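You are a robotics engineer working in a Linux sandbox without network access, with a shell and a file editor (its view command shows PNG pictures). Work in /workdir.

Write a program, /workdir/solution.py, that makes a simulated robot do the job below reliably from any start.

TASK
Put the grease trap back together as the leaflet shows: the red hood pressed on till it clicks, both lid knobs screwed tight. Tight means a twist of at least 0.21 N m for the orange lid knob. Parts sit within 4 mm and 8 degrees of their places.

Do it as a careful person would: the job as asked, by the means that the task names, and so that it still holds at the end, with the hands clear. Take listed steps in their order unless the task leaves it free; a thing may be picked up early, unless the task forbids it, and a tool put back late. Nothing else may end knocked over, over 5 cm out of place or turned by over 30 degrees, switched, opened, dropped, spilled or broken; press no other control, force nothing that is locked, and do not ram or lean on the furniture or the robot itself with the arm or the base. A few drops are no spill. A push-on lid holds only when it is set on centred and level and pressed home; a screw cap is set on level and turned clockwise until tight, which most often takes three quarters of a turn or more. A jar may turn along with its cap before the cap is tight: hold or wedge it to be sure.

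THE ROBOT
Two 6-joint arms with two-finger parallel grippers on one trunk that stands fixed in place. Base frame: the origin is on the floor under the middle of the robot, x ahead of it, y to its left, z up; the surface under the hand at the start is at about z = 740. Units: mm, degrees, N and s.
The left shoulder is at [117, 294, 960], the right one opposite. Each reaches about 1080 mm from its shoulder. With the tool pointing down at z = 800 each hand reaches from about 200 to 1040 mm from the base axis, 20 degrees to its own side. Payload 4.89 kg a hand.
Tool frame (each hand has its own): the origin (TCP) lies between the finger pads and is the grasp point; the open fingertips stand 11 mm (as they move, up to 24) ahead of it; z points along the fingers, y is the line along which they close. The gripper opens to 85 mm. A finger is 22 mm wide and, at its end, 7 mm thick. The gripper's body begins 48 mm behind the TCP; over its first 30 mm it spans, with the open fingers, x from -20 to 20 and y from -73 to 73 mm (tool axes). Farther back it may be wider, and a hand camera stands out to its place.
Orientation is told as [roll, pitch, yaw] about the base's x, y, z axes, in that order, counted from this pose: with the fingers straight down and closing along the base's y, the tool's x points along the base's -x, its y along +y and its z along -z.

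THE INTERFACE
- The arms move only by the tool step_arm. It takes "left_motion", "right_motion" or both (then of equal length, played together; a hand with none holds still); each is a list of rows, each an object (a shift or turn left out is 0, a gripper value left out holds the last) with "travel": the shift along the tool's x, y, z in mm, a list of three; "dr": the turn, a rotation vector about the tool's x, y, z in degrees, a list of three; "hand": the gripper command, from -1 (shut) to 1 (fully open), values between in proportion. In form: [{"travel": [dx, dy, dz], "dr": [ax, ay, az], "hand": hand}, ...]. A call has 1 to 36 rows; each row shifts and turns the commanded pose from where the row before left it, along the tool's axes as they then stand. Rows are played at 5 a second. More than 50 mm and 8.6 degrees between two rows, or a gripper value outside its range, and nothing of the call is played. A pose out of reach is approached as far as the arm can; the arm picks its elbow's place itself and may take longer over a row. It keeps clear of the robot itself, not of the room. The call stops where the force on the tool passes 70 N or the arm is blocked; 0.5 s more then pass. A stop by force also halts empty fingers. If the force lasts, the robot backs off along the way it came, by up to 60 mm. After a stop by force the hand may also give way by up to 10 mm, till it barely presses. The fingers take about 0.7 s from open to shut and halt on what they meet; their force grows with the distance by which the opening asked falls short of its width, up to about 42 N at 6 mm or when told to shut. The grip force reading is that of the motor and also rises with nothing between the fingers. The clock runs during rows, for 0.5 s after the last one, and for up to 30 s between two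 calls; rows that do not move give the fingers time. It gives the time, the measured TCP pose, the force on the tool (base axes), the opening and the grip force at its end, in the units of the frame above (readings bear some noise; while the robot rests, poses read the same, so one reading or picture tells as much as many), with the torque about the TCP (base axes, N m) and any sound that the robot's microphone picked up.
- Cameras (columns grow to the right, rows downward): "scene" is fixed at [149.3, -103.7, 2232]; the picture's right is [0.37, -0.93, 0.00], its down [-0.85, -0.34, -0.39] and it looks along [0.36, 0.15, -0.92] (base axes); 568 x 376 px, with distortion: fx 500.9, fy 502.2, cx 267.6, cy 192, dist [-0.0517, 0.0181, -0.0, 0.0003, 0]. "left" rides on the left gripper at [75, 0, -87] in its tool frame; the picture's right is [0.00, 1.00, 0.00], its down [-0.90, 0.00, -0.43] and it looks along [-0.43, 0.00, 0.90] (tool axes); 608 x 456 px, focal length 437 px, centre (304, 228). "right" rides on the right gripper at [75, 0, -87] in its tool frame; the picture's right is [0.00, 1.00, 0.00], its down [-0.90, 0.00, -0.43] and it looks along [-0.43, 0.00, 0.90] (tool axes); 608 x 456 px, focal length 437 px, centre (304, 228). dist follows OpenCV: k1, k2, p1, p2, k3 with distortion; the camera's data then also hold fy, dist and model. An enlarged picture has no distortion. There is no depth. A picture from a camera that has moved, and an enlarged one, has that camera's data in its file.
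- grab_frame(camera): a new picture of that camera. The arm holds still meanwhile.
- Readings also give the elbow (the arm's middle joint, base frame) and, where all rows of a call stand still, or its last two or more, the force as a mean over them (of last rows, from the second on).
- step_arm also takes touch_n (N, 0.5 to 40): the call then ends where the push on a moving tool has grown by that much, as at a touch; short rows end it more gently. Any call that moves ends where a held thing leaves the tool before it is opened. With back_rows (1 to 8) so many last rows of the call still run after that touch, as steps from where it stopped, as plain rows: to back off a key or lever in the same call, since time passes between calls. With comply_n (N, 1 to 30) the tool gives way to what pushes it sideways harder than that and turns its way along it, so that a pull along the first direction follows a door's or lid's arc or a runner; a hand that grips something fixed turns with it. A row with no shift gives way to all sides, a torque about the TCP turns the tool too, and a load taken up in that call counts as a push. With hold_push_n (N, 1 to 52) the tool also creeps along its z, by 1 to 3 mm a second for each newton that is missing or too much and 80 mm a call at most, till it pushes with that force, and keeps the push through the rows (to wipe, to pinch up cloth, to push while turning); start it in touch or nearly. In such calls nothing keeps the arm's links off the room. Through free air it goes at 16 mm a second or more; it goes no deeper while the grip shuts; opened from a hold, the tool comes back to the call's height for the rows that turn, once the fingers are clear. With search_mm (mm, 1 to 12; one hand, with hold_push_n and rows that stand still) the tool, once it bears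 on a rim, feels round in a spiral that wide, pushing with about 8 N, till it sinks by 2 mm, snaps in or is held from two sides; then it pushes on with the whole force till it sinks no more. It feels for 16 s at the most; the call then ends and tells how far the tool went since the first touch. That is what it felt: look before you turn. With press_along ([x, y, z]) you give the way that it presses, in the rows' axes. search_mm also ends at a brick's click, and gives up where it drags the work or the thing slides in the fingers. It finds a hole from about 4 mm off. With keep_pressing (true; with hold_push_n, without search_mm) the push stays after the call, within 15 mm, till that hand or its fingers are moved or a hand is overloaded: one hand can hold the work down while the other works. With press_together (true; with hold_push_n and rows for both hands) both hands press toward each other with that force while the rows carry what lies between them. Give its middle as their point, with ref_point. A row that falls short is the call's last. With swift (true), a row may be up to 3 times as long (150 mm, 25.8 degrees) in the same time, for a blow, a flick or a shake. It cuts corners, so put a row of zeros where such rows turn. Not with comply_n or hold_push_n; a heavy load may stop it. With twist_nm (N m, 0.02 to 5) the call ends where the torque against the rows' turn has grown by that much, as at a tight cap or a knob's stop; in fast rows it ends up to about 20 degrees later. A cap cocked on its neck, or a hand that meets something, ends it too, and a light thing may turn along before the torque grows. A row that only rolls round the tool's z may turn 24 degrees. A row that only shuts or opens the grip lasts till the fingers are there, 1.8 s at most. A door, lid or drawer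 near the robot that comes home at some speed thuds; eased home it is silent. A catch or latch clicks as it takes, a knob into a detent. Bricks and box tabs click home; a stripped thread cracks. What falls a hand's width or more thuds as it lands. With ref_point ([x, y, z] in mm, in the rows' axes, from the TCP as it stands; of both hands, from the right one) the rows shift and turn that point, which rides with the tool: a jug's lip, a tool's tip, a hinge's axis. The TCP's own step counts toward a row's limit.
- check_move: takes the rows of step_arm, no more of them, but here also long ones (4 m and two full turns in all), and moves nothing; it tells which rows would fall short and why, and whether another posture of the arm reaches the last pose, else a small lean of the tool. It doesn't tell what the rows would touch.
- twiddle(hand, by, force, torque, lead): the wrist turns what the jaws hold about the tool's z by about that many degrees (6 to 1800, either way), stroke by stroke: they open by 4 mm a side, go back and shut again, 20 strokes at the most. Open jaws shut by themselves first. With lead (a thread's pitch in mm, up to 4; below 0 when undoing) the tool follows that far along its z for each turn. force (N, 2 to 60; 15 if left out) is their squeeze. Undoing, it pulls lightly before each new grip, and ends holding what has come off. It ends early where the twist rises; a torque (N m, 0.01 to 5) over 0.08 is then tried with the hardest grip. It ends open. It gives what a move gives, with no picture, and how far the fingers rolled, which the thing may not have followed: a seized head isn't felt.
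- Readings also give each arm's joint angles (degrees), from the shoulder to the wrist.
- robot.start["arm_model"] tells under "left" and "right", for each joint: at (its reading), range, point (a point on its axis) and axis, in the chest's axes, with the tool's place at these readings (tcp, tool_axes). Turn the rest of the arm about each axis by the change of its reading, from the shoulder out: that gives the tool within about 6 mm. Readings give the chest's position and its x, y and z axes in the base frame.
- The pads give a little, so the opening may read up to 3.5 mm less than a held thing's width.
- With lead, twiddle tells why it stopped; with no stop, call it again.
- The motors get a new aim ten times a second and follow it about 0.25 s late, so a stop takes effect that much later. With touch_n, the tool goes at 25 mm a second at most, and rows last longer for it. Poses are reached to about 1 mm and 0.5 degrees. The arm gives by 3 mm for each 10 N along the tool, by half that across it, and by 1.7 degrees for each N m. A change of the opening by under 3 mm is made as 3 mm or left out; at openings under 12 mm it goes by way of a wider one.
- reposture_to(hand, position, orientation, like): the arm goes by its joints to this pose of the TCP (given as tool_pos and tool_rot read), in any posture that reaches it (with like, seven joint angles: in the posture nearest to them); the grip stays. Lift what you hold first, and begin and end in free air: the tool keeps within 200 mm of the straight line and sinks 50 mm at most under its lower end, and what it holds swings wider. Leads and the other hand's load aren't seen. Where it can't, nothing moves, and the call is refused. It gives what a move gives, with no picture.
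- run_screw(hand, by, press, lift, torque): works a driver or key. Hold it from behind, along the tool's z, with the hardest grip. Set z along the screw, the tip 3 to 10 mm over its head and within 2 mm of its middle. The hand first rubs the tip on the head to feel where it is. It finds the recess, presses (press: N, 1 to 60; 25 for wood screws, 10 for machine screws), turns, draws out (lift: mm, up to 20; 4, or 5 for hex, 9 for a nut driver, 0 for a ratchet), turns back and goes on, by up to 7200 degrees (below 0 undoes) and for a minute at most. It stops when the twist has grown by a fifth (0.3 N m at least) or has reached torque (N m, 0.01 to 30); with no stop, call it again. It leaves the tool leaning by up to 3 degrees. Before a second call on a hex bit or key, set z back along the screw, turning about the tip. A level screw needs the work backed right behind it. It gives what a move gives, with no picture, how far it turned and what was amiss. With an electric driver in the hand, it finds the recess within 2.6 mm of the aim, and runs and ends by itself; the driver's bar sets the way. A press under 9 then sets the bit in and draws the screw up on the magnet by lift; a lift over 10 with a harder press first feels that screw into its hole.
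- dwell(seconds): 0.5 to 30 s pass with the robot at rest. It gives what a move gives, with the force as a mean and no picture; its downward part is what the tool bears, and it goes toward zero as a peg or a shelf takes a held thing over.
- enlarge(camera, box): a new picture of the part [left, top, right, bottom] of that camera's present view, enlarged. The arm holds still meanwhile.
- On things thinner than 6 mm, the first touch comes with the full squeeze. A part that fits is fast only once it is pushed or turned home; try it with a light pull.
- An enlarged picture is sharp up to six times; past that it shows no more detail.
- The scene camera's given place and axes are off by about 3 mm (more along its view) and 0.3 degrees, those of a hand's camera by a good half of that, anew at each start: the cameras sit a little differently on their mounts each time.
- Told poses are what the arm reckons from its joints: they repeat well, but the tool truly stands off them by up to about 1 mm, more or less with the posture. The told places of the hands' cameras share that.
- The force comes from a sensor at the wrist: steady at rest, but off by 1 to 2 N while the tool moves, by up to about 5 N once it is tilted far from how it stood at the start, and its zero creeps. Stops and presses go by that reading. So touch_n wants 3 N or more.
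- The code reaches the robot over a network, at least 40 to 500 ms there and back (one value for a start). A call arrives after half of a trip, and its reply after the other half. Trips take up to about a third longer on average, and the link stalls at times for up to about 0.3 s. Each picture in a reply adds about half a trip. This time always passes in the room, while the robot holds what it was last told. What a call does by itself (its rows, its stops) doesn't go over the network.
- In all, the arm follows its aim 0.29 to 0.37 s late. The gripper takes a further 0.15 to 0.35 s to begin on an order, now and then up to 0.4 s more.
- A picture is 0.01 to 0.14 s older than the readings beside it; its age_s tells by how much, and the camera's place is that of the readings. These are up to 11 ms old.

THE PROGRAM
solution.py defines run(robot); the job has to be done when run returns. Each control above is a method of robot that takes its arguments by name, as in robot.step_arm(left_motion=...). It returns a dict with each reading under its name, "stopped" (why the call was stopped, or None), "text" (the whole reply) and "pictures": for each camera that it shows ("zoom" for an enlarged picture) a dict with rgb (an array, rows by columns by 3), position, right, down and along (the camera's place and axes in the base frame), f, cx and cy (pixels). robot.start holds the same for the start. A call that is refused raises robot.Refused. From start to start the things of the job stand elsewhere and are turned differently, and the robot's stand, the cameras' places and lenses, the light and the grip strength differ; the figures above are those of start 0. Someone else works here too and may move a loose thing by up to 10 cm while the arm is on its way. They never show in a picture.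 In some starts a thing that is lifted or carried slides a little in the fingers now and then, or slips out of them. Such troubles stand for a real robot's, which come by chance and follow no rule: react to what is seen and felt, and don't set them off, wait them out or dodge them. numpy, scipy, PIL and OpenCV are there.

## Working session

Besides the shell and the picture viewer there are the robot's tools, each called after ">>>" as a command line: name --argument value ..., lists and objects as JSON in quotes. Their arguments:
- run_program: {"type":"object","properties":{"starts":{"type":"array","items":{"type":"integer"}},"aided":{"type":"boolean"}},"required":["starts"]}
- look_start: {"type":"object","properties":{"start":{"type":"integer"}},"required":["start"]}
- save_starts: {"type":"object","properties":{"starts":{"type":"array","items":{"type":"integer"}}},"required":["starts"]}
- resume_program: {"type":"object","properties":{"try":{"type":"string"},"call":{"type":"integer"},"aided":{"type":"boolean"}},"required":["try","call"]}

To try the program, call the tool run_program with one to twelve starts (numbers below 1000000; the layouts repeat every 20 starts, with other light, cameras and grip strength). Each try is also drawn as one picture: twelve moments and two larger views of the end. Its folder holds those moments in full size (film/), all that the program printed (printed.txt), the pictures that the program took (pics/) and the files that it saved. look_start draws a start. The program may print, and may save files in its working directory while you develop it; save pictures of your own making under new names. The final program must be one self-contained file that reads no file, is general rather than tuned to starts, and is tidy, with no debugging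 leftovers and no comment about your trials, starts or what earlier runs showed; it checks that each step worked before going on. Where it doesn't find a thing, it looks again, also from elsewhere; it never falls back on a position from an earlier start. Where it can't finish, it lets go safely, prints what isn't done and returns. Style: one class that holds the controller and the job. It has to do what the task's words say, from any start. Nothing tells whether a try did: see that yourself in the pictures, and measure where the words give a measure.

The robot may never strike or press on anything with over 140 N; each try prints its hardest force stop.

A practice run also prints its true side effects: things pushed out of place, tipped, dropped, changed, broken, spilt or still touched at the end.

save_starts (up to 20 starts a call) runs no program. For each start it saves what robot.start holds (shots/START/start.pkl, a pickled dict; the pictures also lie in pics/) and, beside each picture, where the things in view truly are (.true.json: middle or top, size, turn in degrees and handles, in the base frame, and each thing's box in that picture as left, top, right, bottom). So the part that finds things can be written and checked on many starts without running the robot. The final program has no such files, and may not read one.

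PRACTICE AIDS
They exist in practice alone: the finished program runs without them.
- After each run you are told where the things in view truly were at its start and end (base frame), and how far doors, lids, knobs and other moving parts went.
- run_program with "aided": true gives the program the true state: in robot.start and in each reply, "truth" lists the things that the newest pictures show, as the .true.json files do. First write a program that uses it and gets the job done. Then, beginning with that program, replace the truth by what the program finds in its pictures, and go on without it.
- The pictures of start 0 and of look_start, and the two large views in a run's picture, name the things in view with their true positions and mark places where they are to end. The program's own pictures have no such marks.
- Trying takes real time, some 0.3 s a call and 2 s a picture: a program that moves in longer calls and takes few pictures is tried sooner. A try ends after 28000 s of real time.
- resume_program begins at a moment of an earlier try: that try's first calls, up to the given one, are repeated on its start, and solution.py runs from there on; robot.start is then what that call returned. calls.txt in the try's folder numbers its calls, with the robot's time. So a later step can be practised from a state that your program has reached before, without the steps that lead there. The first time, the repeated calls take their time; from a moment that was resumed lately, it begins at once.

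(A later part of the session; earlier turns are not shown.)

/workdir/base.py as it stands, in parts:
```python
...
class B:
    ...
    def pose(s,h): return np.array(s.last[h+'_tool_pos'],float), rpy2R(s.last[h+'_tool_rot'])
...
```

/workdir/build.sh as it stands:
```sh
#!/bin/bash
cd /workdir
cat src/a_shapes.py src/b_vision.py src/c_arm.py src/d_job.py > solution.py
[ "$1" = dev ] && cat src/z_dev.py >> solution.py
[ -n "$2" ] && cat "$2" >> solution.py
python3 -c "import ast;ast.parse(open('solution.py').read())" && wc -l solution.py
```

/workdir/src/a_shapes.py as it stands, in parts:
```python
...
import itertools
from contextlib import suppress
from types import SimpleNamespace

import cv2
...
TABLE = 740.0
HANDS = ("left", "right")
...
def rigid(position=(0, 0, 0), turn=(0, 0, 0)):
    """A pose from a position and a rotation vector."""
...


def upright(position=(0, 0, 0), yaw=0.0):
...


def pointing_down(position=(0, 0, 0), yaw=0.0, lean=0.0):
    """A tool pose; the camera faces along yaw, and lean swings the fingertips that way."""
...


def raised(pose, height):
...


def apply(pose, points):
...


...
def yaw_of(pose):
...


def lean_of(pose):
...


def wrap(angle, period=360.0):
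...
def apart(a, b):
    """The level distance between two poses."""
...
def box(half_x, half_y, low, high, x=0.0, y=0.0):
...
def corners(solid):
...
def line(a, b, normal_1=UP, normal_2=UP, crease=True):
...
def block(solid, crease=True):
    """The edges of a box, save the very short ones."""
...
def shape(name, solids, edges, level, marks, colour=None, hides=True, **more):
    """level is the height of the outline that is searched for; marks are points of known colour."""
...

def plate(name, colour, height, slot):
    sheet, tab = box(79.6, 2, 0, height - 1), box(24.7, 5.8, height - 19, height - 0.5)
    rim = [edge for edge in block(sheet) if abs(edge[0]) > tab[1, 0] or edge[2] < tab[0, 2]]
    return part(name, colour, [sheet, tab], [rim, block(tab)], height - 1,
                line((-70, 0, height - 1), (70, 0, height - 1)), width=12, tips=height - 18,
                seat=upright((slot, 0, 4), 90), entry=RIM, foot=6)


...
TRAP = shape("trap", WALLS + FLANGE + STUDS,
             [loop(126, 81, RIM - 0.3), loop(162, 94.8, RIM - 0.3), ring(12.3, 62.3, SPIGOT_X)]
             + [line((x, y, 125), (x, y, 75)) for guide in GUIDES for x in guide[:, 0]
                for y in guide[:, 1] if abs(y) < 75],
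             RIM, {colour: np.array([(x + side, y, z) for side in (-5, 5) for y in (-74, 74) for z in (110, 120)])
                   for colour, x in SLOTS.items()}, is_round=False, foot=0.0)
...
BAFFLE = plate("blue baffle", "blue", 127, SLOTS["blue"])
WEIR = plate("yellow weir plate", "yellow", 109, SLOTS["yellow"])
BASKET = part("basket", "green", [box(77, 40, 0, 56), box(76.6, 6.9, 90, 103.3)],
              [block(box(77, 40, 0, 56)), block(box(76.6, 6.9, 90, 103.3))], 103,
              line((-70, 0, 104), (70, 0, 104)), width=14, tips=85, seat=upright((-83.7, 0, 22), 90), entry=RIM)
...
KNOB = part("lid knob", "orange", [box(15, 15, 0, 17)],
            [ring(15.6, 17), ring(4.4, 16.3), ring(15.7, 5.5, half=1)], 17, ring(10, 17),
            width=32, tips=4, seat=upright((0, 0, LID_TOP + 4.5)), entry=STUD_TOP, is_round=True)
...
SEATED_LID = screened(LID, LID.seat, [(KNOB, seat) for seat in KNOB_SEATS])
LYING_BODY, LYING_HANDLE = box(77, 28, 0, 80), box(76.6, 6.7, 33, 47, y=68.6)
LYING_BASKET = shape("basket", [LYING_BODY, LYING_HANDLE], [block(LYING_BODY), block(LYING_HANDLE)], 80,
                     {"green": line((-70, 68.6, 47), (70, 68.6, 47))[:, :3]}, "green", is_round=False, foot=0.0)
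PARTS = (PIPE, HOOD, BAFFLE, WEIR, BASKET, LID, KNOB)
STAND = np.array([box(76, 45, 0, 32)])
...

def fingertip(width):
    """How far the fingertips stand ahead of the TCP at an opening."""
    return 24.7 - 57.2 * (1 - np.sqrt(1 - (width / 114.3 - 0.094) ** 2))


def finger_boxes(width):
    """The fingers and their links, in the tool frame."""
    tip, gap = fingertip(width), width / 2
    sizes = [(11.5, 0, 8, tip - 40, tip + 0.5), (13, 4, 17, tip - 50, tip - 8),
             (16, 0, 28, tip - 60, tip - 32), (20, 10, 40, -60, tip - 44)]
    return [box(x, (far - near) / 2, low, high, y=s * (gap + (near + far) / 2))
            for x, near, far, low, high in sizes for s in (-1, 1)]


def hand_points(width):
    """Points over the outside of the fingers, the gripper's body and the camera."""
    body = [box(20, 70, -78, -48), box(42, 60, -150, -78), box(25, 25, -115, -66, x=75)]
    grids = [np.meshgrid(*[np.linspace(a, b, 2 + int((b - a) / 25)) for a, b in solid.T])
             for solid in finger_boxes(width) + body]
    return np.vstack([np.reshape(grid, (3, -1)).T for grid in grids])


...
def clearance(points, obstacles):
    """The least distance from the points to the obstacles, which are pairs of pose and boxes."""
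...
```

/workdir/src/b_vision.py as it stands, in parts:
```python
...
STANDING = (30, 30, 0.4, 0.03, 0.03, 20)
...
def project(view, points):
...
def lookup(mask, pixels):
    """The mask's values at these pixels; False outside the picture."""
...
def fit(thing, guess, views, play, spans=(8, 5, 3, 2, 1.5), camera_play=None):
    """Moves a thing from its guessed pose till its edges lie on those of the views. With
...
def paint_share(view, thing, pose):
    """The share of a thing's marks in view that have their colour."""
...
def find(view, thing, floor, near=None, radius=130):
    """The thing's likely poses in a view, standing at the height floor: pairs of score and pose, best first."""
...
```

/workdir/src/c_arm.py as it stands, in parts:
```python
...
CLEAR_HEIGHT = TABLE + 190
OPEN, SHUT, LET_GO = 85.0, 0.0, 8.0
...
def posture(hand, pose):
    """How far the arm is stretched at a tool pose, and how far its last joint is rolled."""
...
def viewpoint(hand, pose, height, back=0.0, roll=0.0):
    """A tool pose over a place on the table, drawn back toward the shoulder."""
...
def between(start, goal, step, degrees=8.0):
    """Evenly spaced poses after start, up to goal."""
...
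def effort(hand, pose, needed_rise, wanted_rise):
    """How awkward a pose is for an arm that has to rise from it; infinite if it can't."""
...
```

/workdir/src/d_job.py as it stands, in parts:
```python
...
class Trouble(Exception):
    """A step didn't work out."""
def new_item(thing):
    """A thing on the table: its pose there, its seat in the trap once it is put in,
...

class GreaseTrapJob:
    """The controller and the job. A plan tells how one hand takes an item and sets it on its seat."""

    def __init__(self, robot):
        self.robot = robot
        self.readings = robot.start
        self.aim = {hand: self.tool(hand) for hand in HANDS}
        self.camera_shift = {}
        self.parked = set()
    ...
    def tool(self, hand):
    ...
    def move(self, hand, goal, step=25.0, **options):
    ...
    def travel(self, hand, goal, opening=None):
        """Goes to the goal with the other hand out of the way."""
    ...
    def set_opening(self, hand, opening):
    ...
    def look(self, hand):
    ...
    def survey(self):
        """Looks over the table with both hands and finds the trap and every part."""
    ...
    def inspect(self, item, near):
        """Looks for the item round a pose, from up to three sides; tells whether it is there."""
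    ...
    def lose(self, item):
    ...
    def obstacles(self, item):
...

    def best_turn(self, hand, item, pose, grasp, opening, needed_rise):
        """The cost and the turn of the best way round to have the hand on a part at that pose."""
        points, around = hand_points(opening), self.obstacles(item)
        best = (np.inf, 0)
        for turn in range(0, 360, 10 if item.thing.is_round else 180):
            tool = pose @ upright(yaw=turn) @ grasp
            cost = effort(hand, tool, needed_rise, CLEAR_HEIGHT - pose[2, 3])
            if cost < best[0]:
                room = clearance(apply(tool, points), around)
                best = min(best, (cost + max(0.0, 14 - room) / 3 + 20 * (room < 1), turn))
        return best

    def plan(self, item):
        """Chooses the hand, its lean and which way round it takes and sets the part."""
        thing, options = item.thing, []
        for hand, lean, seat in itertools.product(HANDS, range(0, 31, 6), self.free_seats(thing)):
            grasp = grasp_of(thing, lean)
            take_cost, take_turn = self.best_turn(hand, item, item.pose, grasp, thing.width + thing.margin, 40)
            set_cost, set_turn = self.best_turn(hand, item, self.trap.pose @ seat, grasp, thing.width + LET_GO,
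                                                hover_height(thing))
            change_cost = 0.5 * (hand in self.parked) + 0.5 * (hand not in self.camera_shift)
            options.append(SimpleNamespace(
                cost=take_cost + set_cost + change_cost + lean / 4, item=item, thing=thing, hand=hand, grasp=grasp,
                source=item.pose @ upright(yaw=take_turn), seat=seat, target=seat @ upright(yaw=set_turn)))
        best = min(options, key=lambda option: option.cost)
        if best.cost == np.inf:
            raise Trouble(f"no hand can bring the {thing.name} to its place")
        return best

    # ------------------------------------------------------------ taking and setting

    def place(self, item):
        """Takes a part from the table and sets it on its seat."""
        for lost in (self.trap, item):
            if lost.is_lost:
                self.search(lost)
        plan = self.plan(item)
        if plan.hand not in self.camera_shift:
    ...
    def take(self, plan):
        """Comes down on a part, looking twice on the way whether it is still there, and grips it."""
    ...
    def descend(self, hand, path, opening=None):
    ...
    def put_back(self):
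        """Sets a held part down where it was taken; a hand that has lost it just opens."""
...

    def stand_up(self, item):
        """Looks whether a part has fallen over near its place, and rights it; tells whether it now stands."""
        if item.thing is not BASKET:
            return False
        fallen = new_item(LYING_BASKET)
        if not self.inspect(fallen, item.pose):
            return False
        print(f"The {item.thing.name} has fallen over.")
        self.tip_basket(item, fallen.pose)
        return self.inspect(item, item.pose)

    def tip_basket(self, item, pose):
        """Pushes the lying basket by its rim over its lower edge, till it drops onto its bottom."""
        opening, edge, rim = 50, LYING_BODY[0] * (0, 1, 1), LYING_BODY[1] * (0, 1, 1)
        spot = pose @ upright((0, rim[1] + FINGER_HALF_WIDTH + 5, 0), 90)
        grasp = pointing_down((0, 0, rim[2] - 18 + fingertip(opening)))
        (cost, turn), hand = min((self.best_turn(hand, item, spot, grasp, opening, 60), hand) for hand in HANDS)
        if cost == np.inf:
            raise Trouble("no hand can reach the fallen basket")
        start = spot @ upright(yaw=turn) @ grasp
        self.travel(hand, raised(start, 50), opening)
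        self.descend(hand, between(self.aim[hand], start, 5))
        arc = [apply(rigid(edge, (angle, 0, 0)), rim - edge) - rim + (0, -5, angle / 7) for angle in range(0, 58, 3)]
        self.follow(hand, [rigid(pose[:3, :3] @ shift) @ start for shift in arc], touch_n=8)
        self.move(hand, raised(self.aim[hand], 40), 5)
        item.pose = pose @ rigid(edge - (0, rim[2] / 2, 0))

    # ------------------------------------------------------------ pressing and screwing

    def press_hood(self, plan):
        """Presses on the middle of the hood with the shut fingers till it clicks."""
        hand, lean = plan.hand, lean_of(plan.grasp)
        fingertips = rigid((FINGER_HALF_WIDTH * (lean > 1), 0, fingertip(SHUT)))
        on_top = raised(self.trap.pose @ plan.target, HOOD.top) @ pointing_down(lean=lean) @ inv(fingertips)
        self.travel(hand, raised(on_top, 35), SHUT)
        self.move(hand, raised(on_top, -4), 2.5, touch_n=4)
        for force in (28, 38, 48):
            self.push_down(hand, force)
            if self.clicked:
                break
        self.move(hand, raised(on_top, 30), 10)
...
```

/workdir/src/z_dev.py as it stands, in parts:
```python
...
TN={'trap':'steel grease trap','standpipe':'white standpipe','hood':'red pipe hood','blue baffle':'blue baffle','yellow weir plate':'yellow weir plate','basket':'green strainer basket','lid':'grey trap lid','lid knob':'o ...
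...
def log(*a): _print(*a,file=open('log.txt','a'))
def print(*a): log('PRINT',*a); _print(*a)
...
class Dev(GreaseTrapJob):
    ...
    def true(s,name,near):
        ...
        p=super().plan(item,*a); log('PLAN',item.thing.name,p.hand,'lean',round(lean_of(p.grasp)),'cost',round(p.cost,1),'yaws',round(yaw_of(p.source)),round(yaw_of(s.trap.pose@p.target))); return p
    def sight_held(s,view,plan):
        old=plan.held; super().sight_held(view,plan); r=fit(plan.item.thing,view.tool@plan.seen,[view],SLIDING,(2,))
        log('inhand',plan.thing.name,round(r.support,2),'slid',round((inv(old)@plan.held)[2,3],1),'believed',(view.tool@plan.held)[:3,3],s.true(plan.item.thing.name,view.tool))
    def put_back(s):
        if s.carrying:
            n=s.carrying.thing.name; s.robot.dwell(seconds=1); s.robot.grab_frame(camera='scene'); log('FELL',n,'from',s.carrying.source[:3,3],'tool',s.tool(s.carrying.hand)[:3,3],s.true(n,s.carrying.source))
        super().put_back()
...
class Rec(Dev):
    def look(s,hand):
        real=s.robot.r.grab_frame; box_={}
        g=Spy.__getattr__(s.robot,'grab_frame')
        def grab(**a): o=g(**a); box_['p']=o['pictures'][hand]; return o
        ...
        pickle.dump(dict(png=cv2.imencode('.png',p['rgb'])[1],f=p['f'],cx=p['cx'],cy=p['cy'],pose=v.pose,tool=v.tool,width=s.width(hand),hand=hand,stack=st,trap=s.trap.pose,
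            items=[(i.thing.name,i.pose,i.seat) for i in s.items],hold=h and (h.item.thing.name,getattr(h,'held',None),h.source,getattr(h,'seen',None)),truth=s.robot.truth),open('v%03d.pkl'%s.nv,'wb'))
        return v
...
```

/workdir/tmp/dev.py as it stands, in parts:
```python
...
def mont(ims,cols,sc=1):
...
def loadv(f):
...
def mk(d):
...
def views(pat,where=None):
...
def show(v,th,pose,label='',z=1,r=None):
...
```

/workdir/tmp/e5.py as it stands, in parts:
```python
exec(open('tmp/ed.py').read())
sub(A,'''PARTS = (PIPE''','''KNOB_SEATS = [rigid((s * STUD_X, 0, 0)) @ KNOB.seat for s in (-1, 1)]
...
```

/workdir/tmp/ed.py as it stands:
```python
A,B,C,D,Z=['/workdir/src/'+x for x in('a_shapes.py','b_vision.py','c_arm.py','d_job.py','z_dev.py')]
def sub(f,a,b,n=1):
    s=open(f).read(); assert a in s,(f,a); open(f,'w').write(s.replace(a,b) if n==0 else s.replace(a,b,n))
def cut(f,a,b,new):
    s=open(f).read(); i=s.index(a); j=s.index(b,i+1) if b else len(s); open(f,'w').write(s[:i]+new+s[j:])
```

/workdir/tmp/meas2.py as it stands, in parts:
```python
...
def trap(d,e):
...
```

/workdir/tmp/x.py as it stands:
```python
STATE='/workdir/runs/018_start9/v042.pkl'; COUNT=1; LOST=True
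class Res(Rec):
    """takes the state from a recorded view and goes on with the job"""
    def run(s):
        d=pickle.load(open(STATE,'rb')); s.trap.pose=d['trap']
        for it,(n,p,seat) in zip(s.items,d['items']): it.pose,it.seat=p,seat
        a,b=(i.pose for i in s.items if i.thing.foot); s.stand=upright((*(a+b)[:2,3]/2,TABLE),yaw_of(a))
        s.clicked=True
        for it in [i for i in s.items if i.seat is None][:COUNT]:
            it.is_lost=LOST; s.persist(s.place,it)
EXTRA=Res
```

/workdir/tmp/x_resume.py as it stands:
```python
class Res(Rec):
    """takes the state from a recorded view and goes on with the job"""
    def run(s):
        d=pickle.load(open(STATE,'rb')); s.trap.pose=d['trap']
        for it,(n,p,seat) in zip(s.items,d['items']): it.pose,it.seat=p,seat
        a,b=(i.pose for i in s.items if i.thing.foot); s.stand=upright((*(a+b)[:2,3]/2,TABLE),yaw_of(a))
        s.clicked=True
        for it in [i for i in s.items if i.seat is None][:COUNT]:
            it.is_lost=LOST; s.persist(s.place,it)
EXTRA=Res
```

View /workdir/tmp/m.png

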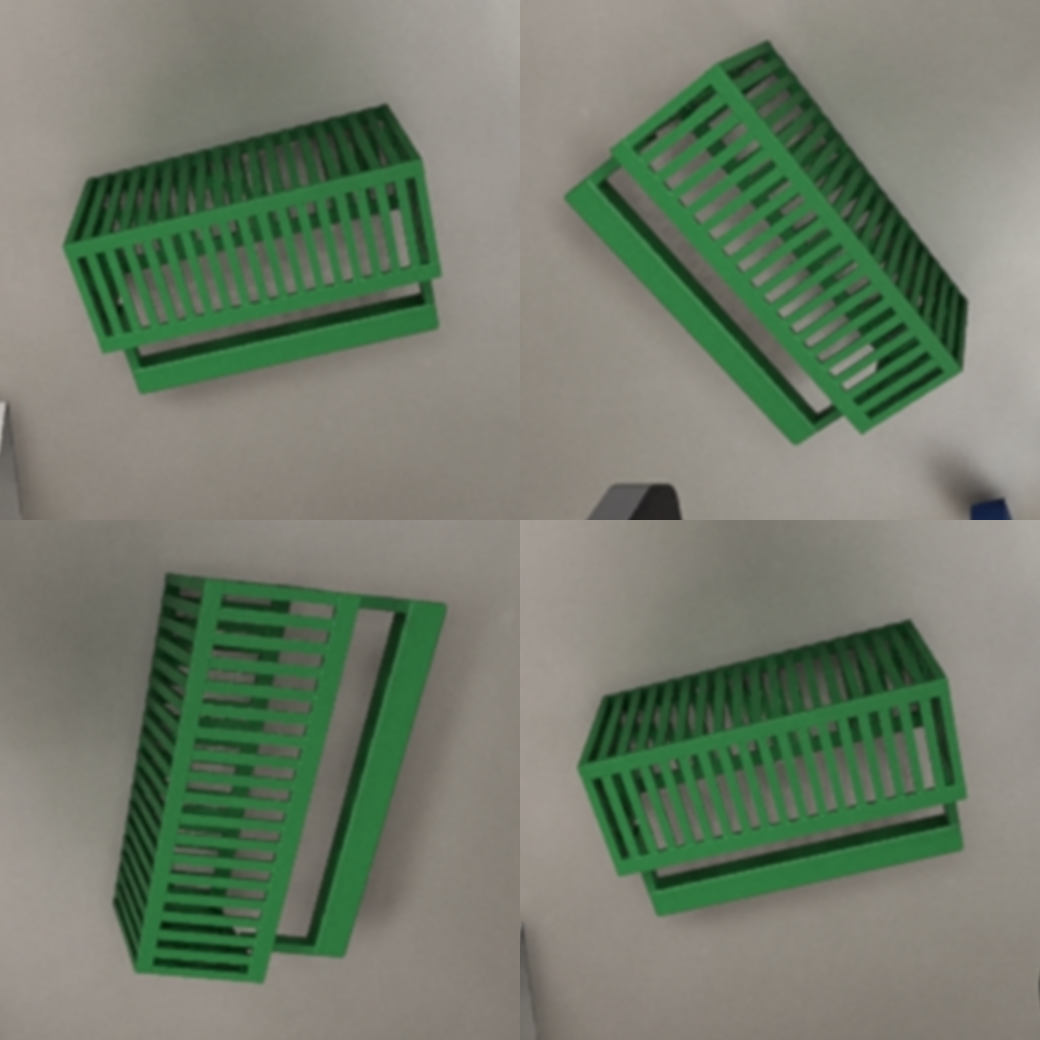

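```bash
cd /workdir
cat > tmp/e6.py <<'E'
exec(open('tmp/ed.py').read())
cut(A,"LYING_BODY, LYING_HANDLE =","PARTS = (",'''
LYING_BOXES = [box(28, 77, 0, 80), box(6.7, 76.6, 33, 47, x=68.6)]
LYING = {"basket": lying("basket", "green", LYING_BOXES, map(block, LYING_BOXES), 80, line((68.6, -70, 47), (68.6, 70, 47)),
                         width=6, holds=[(33.5, side * 74, 40) for side in (-1, 1)], depth=8)}
''')
sub(A,"def plate(name,",'''def lying(name, colour, solids, edges, level, marks, width, holds, depth):
    """A part that has fallen over, with its former top toward x. holds: where it can be pinched."""
    grasps = [pointing_down(point, 0, -30) @ rigid((0, 0, depth - fingertip(width))) for point in holds]
    return shape(name, solids, list(edges), level, {colour: marks[:, :3]}, colour, width=width, grasps=grasps,
                 tips=0.0, is_round=False, foot=0.0)


def plate(name,''')
s=open(A).read()
i=s.index("def fingertip(width)"); j=s.index("def finger_boxes")
ft=s[i:j]; s=s[:i]+s[j:]; s=s.replace("def lying(name",ft+"def lying(name"); open(A,'w').write(s)
cut(D,"    def best_turn(","    def plan(self",'''    def cost_of(self, hand, item, pose, grasp, opening, needed_rise):
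        """How awkward it is to have the hand on a part at that pose."""
        cost = effort(hand, pose @ grasp, needed_rise, CLEAR_HEIGHT - pose[2, 3])
        if cost == np.inf:
            return cost
        room = clearance(apply(pose @ grasp, hand_points(opening)), self.obstacles(item))
        return cost + max(0.0, 14 - room) / 3 + 20 * (room < 1)

    def best_turn(self, hand, item, pose, *how):
        """The cost and the turn of the best way round to have the hand on a part at that pose."""
        return min((self.cost_of(hand, item, pose @ upright(yaw=turn), *how), turn)
                   for turn in range(0, 360, 10 if item.thing.is_round else 180))

''')
cut(D,"    def stand_up(self","    # ------------------------------------------------------------ pressing",'''    def stand_up(self, item):
        """Looks whether a part has fallen over near its place, and rights it; tells whether it now stands."""
        if item.thing.name not in LYING:
            return False
        fallen = new_item(LYING[item.thing.name])
        if not self.inspect(fallen, item.pose):
            return False
        print(f"The {item.thing.name} has fallen over.")
        self.set_upright(self.plan_righting(item, fallen))
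        if not self.inspect(item, item.pose):
            self.lose(item)
        return True

    def plan_righting(self, item, fallen):
        """Chooses the hand and the hold by which a fallen part is stood back on its place."""
        thing, options = fallen.thing, []
        body = thing.solids[0]
        nearly_upright = upright(yaw=90) @ rigid((body[1, 2] / 2, 0, 0), (0, -75, 0)) @ rigid((-body[0, 0], 0, 0))
        for hand, grasp in itertools.product(HANDS, thing.grasps):
            take_cost = self.cost_of(hand, item, fallen.pose, grasp, thing.width + 24, 70)
            set_cost, turn = self.best_turn(hand, item, item.pose, nearly_upright @ grasp, thing.width + 24, 70)
            options.append(SimpleNamespace(
                cost=take_cost + set_cost, thing=thing, hand=hand, grasp=grasp, taken_at=fallen.pose @ grasp,
                set_at=item.pose @ upright(yaw=turn) @ nearly_upright @ grasp))
        return cheapest(options)

    def set_upright(self, plan):
        """Takes a fallen part with the hand leaning one way, and sets it down with the hand leaning the other way."""
        hand, opening, back = plan.hand, plan.thing.width + 24, rigid((0, 0, -70))
        self.travel(hand, plan.taken_at @ back, opening)
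        self.descend(hand, between(self.aim[hand], plan.taken_at, 4))
        self.set_opening(hand, SHUT)
        self.carrying = plan
        self.travel(hand, raised(plan.set_at, 30))
        self.move(hand, plan.set_at, 3, touch_n=4)
        self.carrying = None
        self.set_opening(hand, opening)
        self.move(hand, plan.set_at @ back, 8)

''')
cut(D,"        best = min(options, key=lambda option: option.cost)\n        if best.cost","    # ------------------------------------------------------------ taking","        return cheapest(options)\n\n")
sub(D,"class GreaseTrapJob:",'''def cheapest(plans):
    best = min(plans, key=lambda plan: plan.cost)
    if best.cost == np.inf:
        raise Trouble(f"no hand can bring the {best.thing.name} to its place")
    return best


class GreaseTrapJob:''')
sub(A,"def hand_points(width):","@cache\ndef hand_points(width):")
sub(A,"from contextlib import suppress\n","from contextlib import suppress\nfrom functools import cache\n")
sub(A,"box(42, 60, -150, -78), box(25","box(42, 60, -150, -78), box(40, 40, -280, -150), box(25")
sub(A,"the gripper's body and the camera.","the gripper's body, the wrist and the camera.")
sub(Z,"h.item.thing.name,getattr(h,'held',None),h.source","h.thing.name,getattr(h,'held',None),getattr(h,'source',None)")
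sub(Z,"log('FELL',n,'from',s.carrying.source[:3,3],'tool',s.tool(s.carrying.hand)[:3,3],s.true(n,s.carrying.source))","log('FELL',n,'from',s.carrying.taken_at[:3,3] if hasattr(s.carrying,'taken_at') else None,'tool',s.tool(s.carrying.hand)[:3,3],s.true(n,s.tool(s.carrying.hand)))")
sub(Z,"    def sight_held(s,",'''    def plan_righting(s,item,fallen):
        p=super().plan_righting(item,fallen); log('RIGHTING',p.hand,round(p.cost,1),p.taken_at[:3,3],round(yaw_of(p.taken_at)),round(lean_of(p.taken_at)),p.set_at[:3,3],round(yaw_of(p.set_at)),round(lean_of(p.set_at))); return p
    def sight_held(s,''')
E
python3 tmp/e6.py; python3 --version; (echo "STATE='/workdir/runs/018_start9/v042.pkl'; COUNT=1; LOST=True"; cat tmp/x_resume.py) > tmp/x.py; ./build.sh dev tmp/x.py
cat > tmp/q21.py <<'E'
exec(open('tmp/dev.py').read()); exec(open('src/d_job.py').read())
d=loadv('runs/020_start9/v004.pkl'); v=mk(d)
s,p=find(v,LYING['basket'],TABLE,upright((764,487,740)))[0]; print(s,p[:3,3],yaw_of(p))
j=GreaseTrapJob.__new__(GreaseTrapJob); j.trap,*j.items=[new_item(t) for t in (TRAP,*PARTS,KNOB)]; j.trap.pose=d.trap
for it,(n,q,seat) in zip(j.items,d.items): it.pose,it.seat=q,seat
a,b=(i.pose for i in j.items if i.thing.foot); j.stand=upright((*(a+b)[:2,3]/2,TABLE),yaw_of(a))
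f=new_item(LYING['basket']); f.pose=p
for g in f.thing.grasps: print([posture(h,p@g) for h in HANDS])
p=j.plan_righting(j.items[4],f); print(p.hand,round(p.cost,1),p.taken_at[:3,3],round(yaw_of(p.taken_at)),round(lean_of(p.taken_at)),p.set_at[:3,3],round(yaw_of(p.set_at)),round(lean_of(p.set_at)))
E
python3 tmp/q21.py
```

```text
Python 3.13.15
1227 solution.py
0.9182692307692307 [764.56745083 487.25671408 740.07818391] 18.851449547276776
[(np.float64(792.566136696119), np.float64(6.9008197587630775)), (np.float64(1161.79557784036), np.float64(-20.245703792151716))]
[(np.float64(764.6887758637928), np.float64(-2.969946321171051)), (np.float64(1233.3861039591632), np.float64(-26.3219512076833))]
left 2.3 [780.23791027 570.80055539 794.50017216] 19 -30 [684.8736739  537.22842344 821.45195257] 19 45
```

>>> resume_program --try "018_start9" --call 120 --aided true

```text
start 9: the program ran to its end; ended at 414 s after 45 calls; force stops 0; side effects: none; picture: runs/021_start9/film.png
truly, at the start (base frame, mm): steel grease trap middle [726.0, 45.0, 817.0], turned -89.0 degrees; yellow weir plate middle [616.0, 313.0, 800.0], turned -104.0 degrees; blue baffle middle [603.0, 265.0, 809.0], turned -104.0 degrees; green strainer basket middle [704.0, 465.0, 792.0], turned -161.0 degrees; white standpipe middle [511.0, 437.0, 769.0], turned 132.0 degrees; grey trap lid middle [825.0, -299.0, 759.0], turned -179.0 degrees; red pipe hood middle [544.0, 5.0, 753.0], turned -119.0 degrees; orange lid knob middle [542.0, 519.0, 748.0], turned 137.0 degrees; orange lid knob middle [570.0, -299.0, 748.0], turned -99.0 degrees; baffle stand middle [609.0, 289.0, 756.0], turned -104.0 degrees; blue stacking post middle [670.0, 680.0, 775.0], turned -90.0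 degrees; blue stacking post middle [740.0, 680.0, 775.0], turned -90.0 degrees; red clip middle [600.0, 675.0, 752.0], turned -90.0 degrees; yellow divider middle [665.0, 746.0, 776.0], turned 0.0 degrees
truly, at the end (base frame, mm): steel grease trap middle [726.0, 45.0, 817.0], turned -89.0 degrees; yellow weir plate middle [726.0, 79.0, 798.0], turned -89.0 degrees; blue baffle middle [726.0, -2.0, 807.0], turned -89.0 degrees; green strainer basket middle [724.0, 128.0, 814.0], turned 91.0 degrees; white standpipe middle [727.0, -46.0, 813.0], turned 23.0 degrees; grey trap lid middle [825.0, -299.0, 759.0], turned -179.0 degrees; red pipe hood middle [727.0, -46.0, 845.0], turned -178.0 degrees; orange lid knob middle [542.0, 519.0, 748.0], turned 137.0 degrees; orange lid knob middle [570.0, -299.0, 748.0], turned -99.0 degrees; baffle stand middle [609.0, 289.0, 756.0], turned -104.0 degrees; leaflet middle [1012.0, 157.0, 873.0], turned -86.0 degrees
The basket has fallen over.
```

```bash
cd /workdir; sed -n 14,45p runs/021_start9/log.txt | cut -c1-200
```

```text
   cand basket [(0.89, 764.7, 487.3, 18.9), (0.6, 758.2, 506.6, 18.8), (0.58, 771.4, 467.7, 18.8)]
PRINT The basket has fallen over.
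RIGHTING left 2.3 [780.3 570.8 794.5] 19 -30 [684.9 537.2 821.5] 19 45
   #10 322.9 l 12 {} [811.8, 582.2, 854.9] [0.0, 29.9, 19.0] F [-1.3, -1.7, 2.3] [0.23, -0.34, -0.09] w 29.6
   #11 327.8 l 20 {'touch_n': 6} [780.5, 570.9, 793.5] [0.0, 29.9, 19.0] F [-1.1, -1.5, 2.2] [0.2, -0.3, -0.09] w 29.6
   #12 329.6 l 1 {} [780.5, 570.9, 793.4] [0.0, 29.9, 18.9] F [-1.3, -1.3, 2.3] [0.11, -0.32, -0.1] w 4.8
   #13 335.4 l 24 {} [684.6, 537.7, 850.6] [-0.1, -44.8, 19.1] F [1.3, 0.9, -3.1] [0.11, -0.04, -0.07] w 4.8
   #14 338.7 l 12 {'touch_n': 4} [684.3, 537.3, 820.5] [0.3, -45.3, 18.9] F [0.9, 1.2, -3.1] [0.07, -0.11, -0.1] w 4.8
   #15 340.3 l 1 {} [684.3, 537.3, 820.6] [0.3, -45.3, 18.9] F [0.7, 0.9, -2.4] [0.06, -0.16, -0.07] w 30.0
   #16 343.4 l 11 {} [637.7, 521.1, 869.7] [0.3, -45.3, 18.9] F [0.8, 0.8, -3.0] [0.09, -0.2, -0.07] w 30.0
   #17 346.6 l 11 {} [673.0, 463.8, 1070.3] [-0.2, -0.3, 3.9] F [0.0, -0.1, 0.0] [0.02, -0.01, 0.0] w 85.1
   view 5  left
   cand basket []
   #19 350.6 l 12 {} [673.2, 464.0, 1070.2] [0.2, 0.0, 74.0] F [0.0, -0.3, 0.0] [0.05, -0.01, 0.0] w 85.1
   view 6  left
   cand basket [(0.62, 717.0, 467.6, 101.6)]
PLAN basket left lean 0 cost 4.3 yaws 102 1
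   #21 355.5 l 16 {} [576.9, 128.4, 1090.4] [0.0, 0.1, -29.4] F [0.1, 0.7, 0.0] [-0.08, 0.01, 0.01] w 85.1
   view 7  left
   #23 360.6 l 18 {} [724.8, 45.3, 1130.7] [-0.1, 0.1, -144.3] F [-0.5, -0.2, -0.1] [0.04, -0.08, -0.01] w 85.1
   view 8  left
   #25 365.7 l 18 {} [724.7, 45.4, 1130.9] [0.0, 0.1, -29.5] F [0.4, 0.1, -0.3] [0.01, 0.05, -0.01] w 85.1
   view 9  left
   #27 370.8 l 18 {} [724.7, 45.6, 1130.7] [0.2, 0.0, 85.5] F [-0.2, -0.6, -0.2] [0.11, -0.03, 0.0] w 85.1
   view 10  left
   cand trap [(0.9, 724.5, 46.1, -89.1), (0.88, 724.1, 46.7, -89.2)]
   cand trap [(0.91, 727.5, 45.8, -89.1), (0.45, 731.1, 43.8, -91.1)]
   cand trap [(0.89, 724.2, 46.9, -89.2), (0.86, 724.3, 46.6, -89.3)]
   cand trap [(0.92, 725.0, 43.4, -89.2), (0.91, 725.0, 43.5, -89.2)]
calib left [-0.08, 0.98, 1.91, -0.05, -0.07, -0.06] [725.6  45.3 740. ] -89.13
   #29 375.9 l 14 {} [716.8, 467.3, 954.0] [0.1, 0.2, 101.6] F [0.2, -0.7, 0.2] [0.13, 0.01, 0.0] w 85.1
   view 11  left
```

View /workdir/runs/021_start9/film.png

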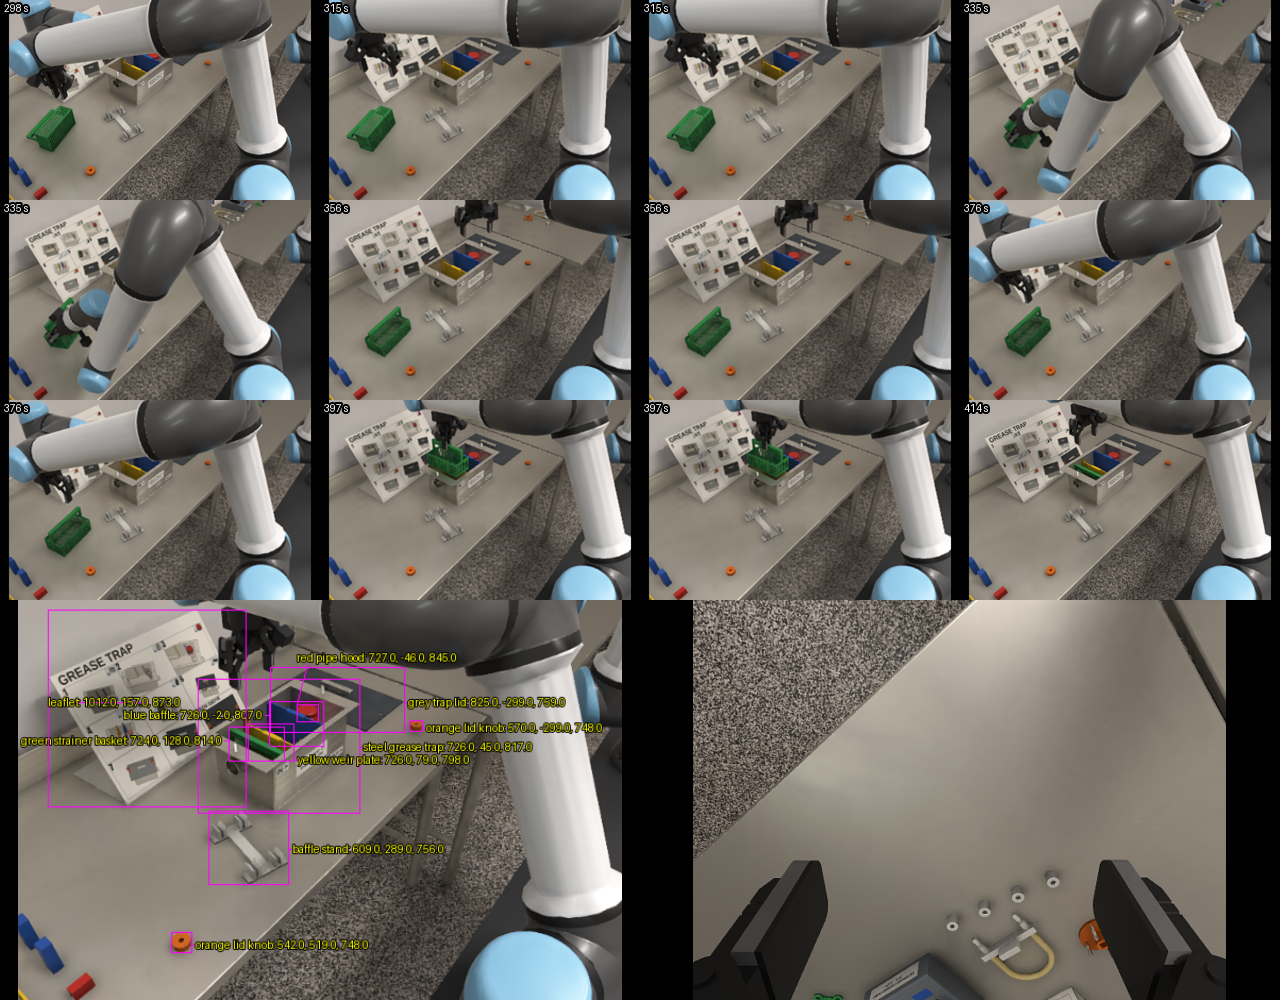

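```bash
cd /workdir; grep "cand basket" runs/021_start9/log.txt | tail -3; cat > tmp/q20.py <<'E'
exec(open('tmp/dev.py').read())
ims=[]
for n in (5,6,11,12):
    d=loadv('runs/021_start9/v%03d.pkl'%n); v=mk(d)
    g=upright((716.8,467.3,740),101.6)
    r=fit(BASKET,g,[v],STANDING,(3,2)); print(r.support,paint_share(v,BASKET,r.pose),r.pose[:3,3],yaw_of(r.pose),[(round(s,2),p[:2,3].round()) for s,p in find(v,BASKET,TABLE,g)])
    ims.append(show(v,BASKET,r.pose,str(n),z=1.4,r=190))
mont(ims,2)
E
python3 tmp/q20.py; grep -h "cand basket" runs/019*/log.txt | sed 's/.*\[(\([0-9.]*\),.*/\1/' | sort -n | uniq -c | tr '\n' ';'
```

```text
   cand basket [(0.62, 717.0, 467.6, 101.6)]
   cand basket [(0.85, 716.8, 468.8, 100.5), (0.84, 716.8, 468.8, 100.4)]
   cand basket [(0.86, 716.8, 468.9, 100.5), (0.5, 712.8, 490.4, 100.6)]
0.685 1.0 [715.45575474 469.3871368  740.16620631] 100.463571501076 [(np.float64(0.11), array([726., 482.])), (np.float64(0.09), array([733., 443.])), (np.float64(0.09), array([729., 461.])), (np.float64(0.07), array([738., 424.])), (np.float64(0.06), array([722., 502.])), (np.float64(0.06), array([718., 522.]))]
0.6386138613861386 1.0 [716.59454901 467.51203813 740.07765285] 101.26450389496758 [(np.float64(0.62), array([717., 468.])), (np.float64(0.16), array([729., 486.])), (np.float64(0.08), array([739., 432.])), (np.float64(0.07), array([727., 506.])), (np.float64(0.05), array([736., 454.]))]
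0.8449612403100775 1.0 [716.79730416 468.7782938  740.04866462] 100.49541454906635 [(np.float64(0.8), array([717., 469.])), (np.float64(0.19), array([692., 464.])), (np.float64(0.18), array([697., 436.]))]
0.4174757281553398 1.0 [716.79467996 468.02719836 740.26318753] 100.8368797260748 [(np.float64(0.36), array([716., 472.])), (np.float64(0.29), array([707., 519.])), (np.float64(0.2), array([738., 429.])), (np.float64(0.17), array([732., 463.])), (np.float64(0.14), array([718., 493.])), (np.float64(0.13), array([707., 452.])), (np.float64(0.12), array([712., 426.])), (np.float64(0.09), array([699., 490.]))]
      1 0.47;      1 0.63;      1 0.64;      1 0.69;      1 0.7;      1 0.72;      2 0.73;      2 0.75;      1 0.76;      3 0.77;      1 0.79;      4 0.81;      3 0.82;      5 0.83;      5 0.84;      6 0.85;      1 0.86;      4 0.87;      1 0.88;      2 0.89;
```

View /workdir/tmp/m.png

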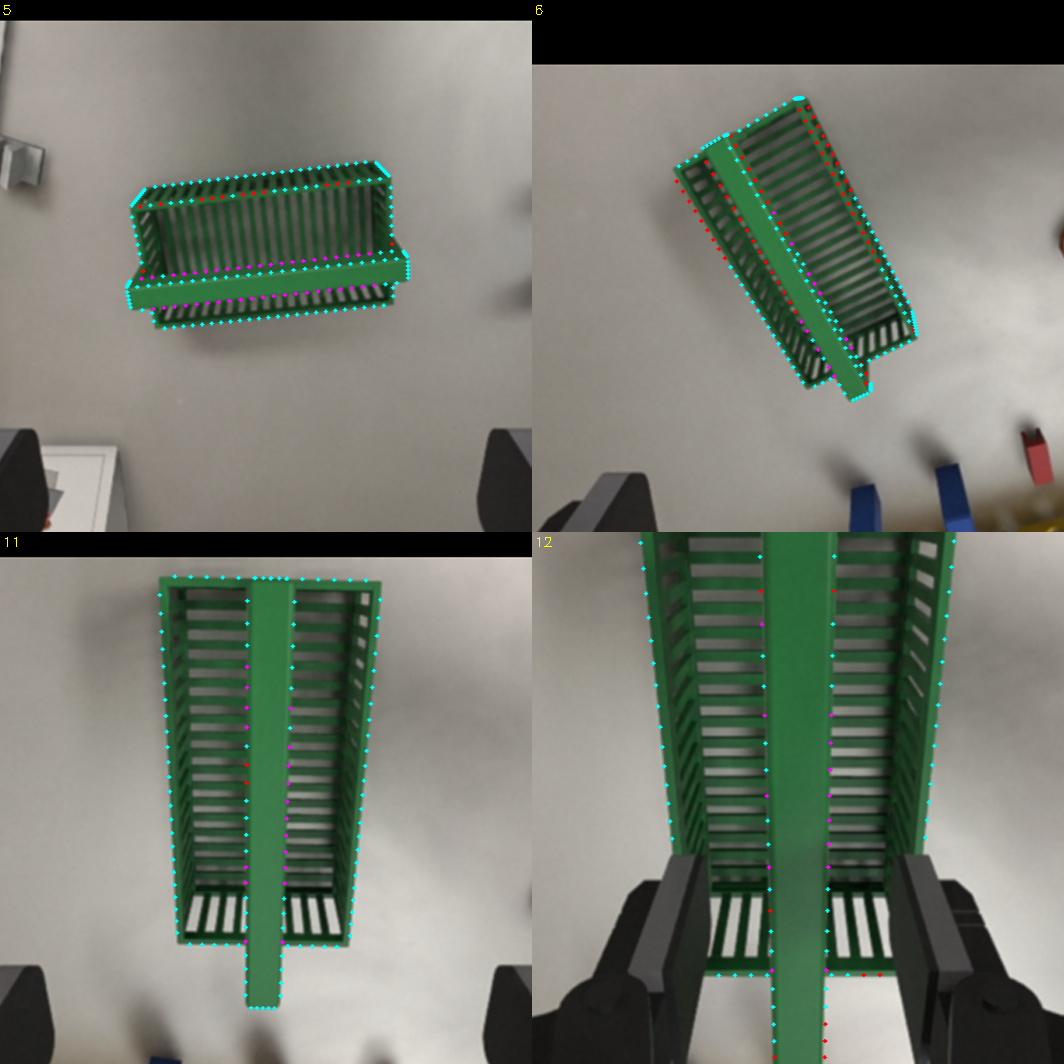

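```bash
cd /workdir; cat > tmp/q22.py <<'E'
exec(open('tmp/dev.py').read())
from multiprocessing import Pool
import copy
cv2.setNumThreads(1)
def job(run):
    out=[]; ds=list(views(run))
    last=[d for d in ds if 'sight_source' in d.stack and d.items[4][2] is None and d.items[3][2] is not None]
    if not last: return []
    g=last[0].items[4][1]
    for d in ds:
        if d.file>=last[-1].file: break
        if d.hold: continue
        v=mk(d)
        if not lookup(v.usable,project(v,apply(g,corners(BASKET.solids[0])))).mean()>0.7: continue
        r=fit(BASKET,g,[v],STANDING,(5,3,2)); row=[r.support]
        for lv in (103,56):
            B=copy.copy(BASKET); B.level=lv
            f=[s for s,p in find(v,B,TABLE) if apart(p,g)<8 and abs(wrap(yaw_of(p)-yaw_of(g),180))<4]
            row.append(max(f,default=0))
        out.append(row)
    return out
with Pool(8) as P: R=np.array(sum(P.map(job,glob.glob('runs/01[89]_start*')),[]))
print(len(R)); 
for k in range(3): print(k,[(t,int((R[:,k]>t).sum())) for t in (0.45,0.58,0.68)])
print([(t,int((R[:,1:].max(1)>t).sum())) for t in (0.45,0.58,0.68)])
E
nproc; time python3 tmp/q22.py
```

```text
2
114
0 [(0.45, 113), (0.58, 105), (0.68, 97)]
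1 [(0.45, 77), (0.58, 73), (0.68, 67)]
2 [(0.45, 99), (0.58, 94), (0.68, 87)]
[(0.45, 103), (0.58, 101), (0.68, 94)]
real	0m37.048s
user	1m11.021s
sys	0m1.545s
```

```bash
cd /workdir; python3 - <<'E'
exec(open('tmp/ed.py').read())
sub(A,"block(box(76.6, 6.9, 90, 103.3))], 103,","block(box(76.6, 6.9, 90, 103.3))], 56,")
E
python3 - <<'E'
import json
print(json.load(open('/workdir/shots/3/pics/000_scene.true.json'))['things'][:3])
E
cat > tmp/x_drop.py <<'E'
class Exp(Rec):
    def from_truth(s):
        T=s.robot.start['truth']; T=T.get('things',T) if isinstance(T,dict) else T; used=[]
        for it in [s.trap]+s.items:
            c=[t for t in T if t['name']==TN[it.thing.name] and t['centre'] not in used]
            if not c: return False
            t=c[0]; used.append(t['centre'])
            it.pose=upright((*t['centre'][:2],TABLE+it.thing.foot),t['yaw']+(90 if it.thing in (BAFFLE,WEIR,BASKET) else 0))
        a,b=(i.pose for i in s.items if i.thing.foot); s.stand=upright((*(a+b)[:2,3]/2,TABLE),yaw_of(a)); return True
    def drop(s,it,h,tilt=0):
        p=s.plan(it); s.take(p); goal=raised(s.aim[p.hand],h)
        s.move(p.hand,goal,25)
        if tilt: s.move(p.hand,goal@rigid(turn=(0,-tilt,0))); s.move(p.hand,raised(s.aim[p.hand],12-h),10)
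        s.carrying=None; s.set_opening(p.hand,it.thing.width+20); s.robot.dwell(seconds=2)
        s.travel(p.hand,viewpoint(p.hand,it.pose,300,30),OPEN); s.look(p.hand)
        log('DROPPED',it.thing.name,h,'from',it.pose[:3,3],s.true(it.thing.name,it.pose)); return p
    def run(s):
        if not s.from_truth(): s.survey()
        JOB(s)
def JOB(s):
    p=s.drop(s.items[0],40,50)
    for roll in (70,-70): s.travel(p.hand,viewpoint(p.hand,s.items[0].pose,280,30,roll),OPEN); s.look(p.hand)
    for k,h in ((1,70),(2,50),(3,80),(6,70)):
        try: s.drop(s.items[k],h)
        except Trouble as e: log('X',e); s.put_back()
EXTRA=Exp
E
./build.sh dev tmp/x_drop.py
```

```text
[{'name': 'steel grease trap', 'centre': [656.0, 6.0, 817.0], 'size': [324.0, 190.0, 155.0], 'yaw': -93.0, 'tilt': 0, 'foot_top_z': [740.0, 895.0], 'box': [201, 99, 376, 240]}, {'name': 'yellow weir plate', 'centre': [667.0, 327.0, 800.0], 'size': [12.0, 160.0, 109.0], 'yaw': -96.0, 'tilt': 0, 'foot_top_z': [746.0, 855.0], 'box': [138, 194, 174, 279]}, {'name': 'blue baffle', 'centre': [662.0, 278.0, 809.0], 'size': [12.0, 160.0, 127.0], 'yaw': -96.0, 'tilt': 0, 'foot_top_z': [746.0, 873.0], 'box': [159, 181, 195, 270]}]
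1242 solution.py
```

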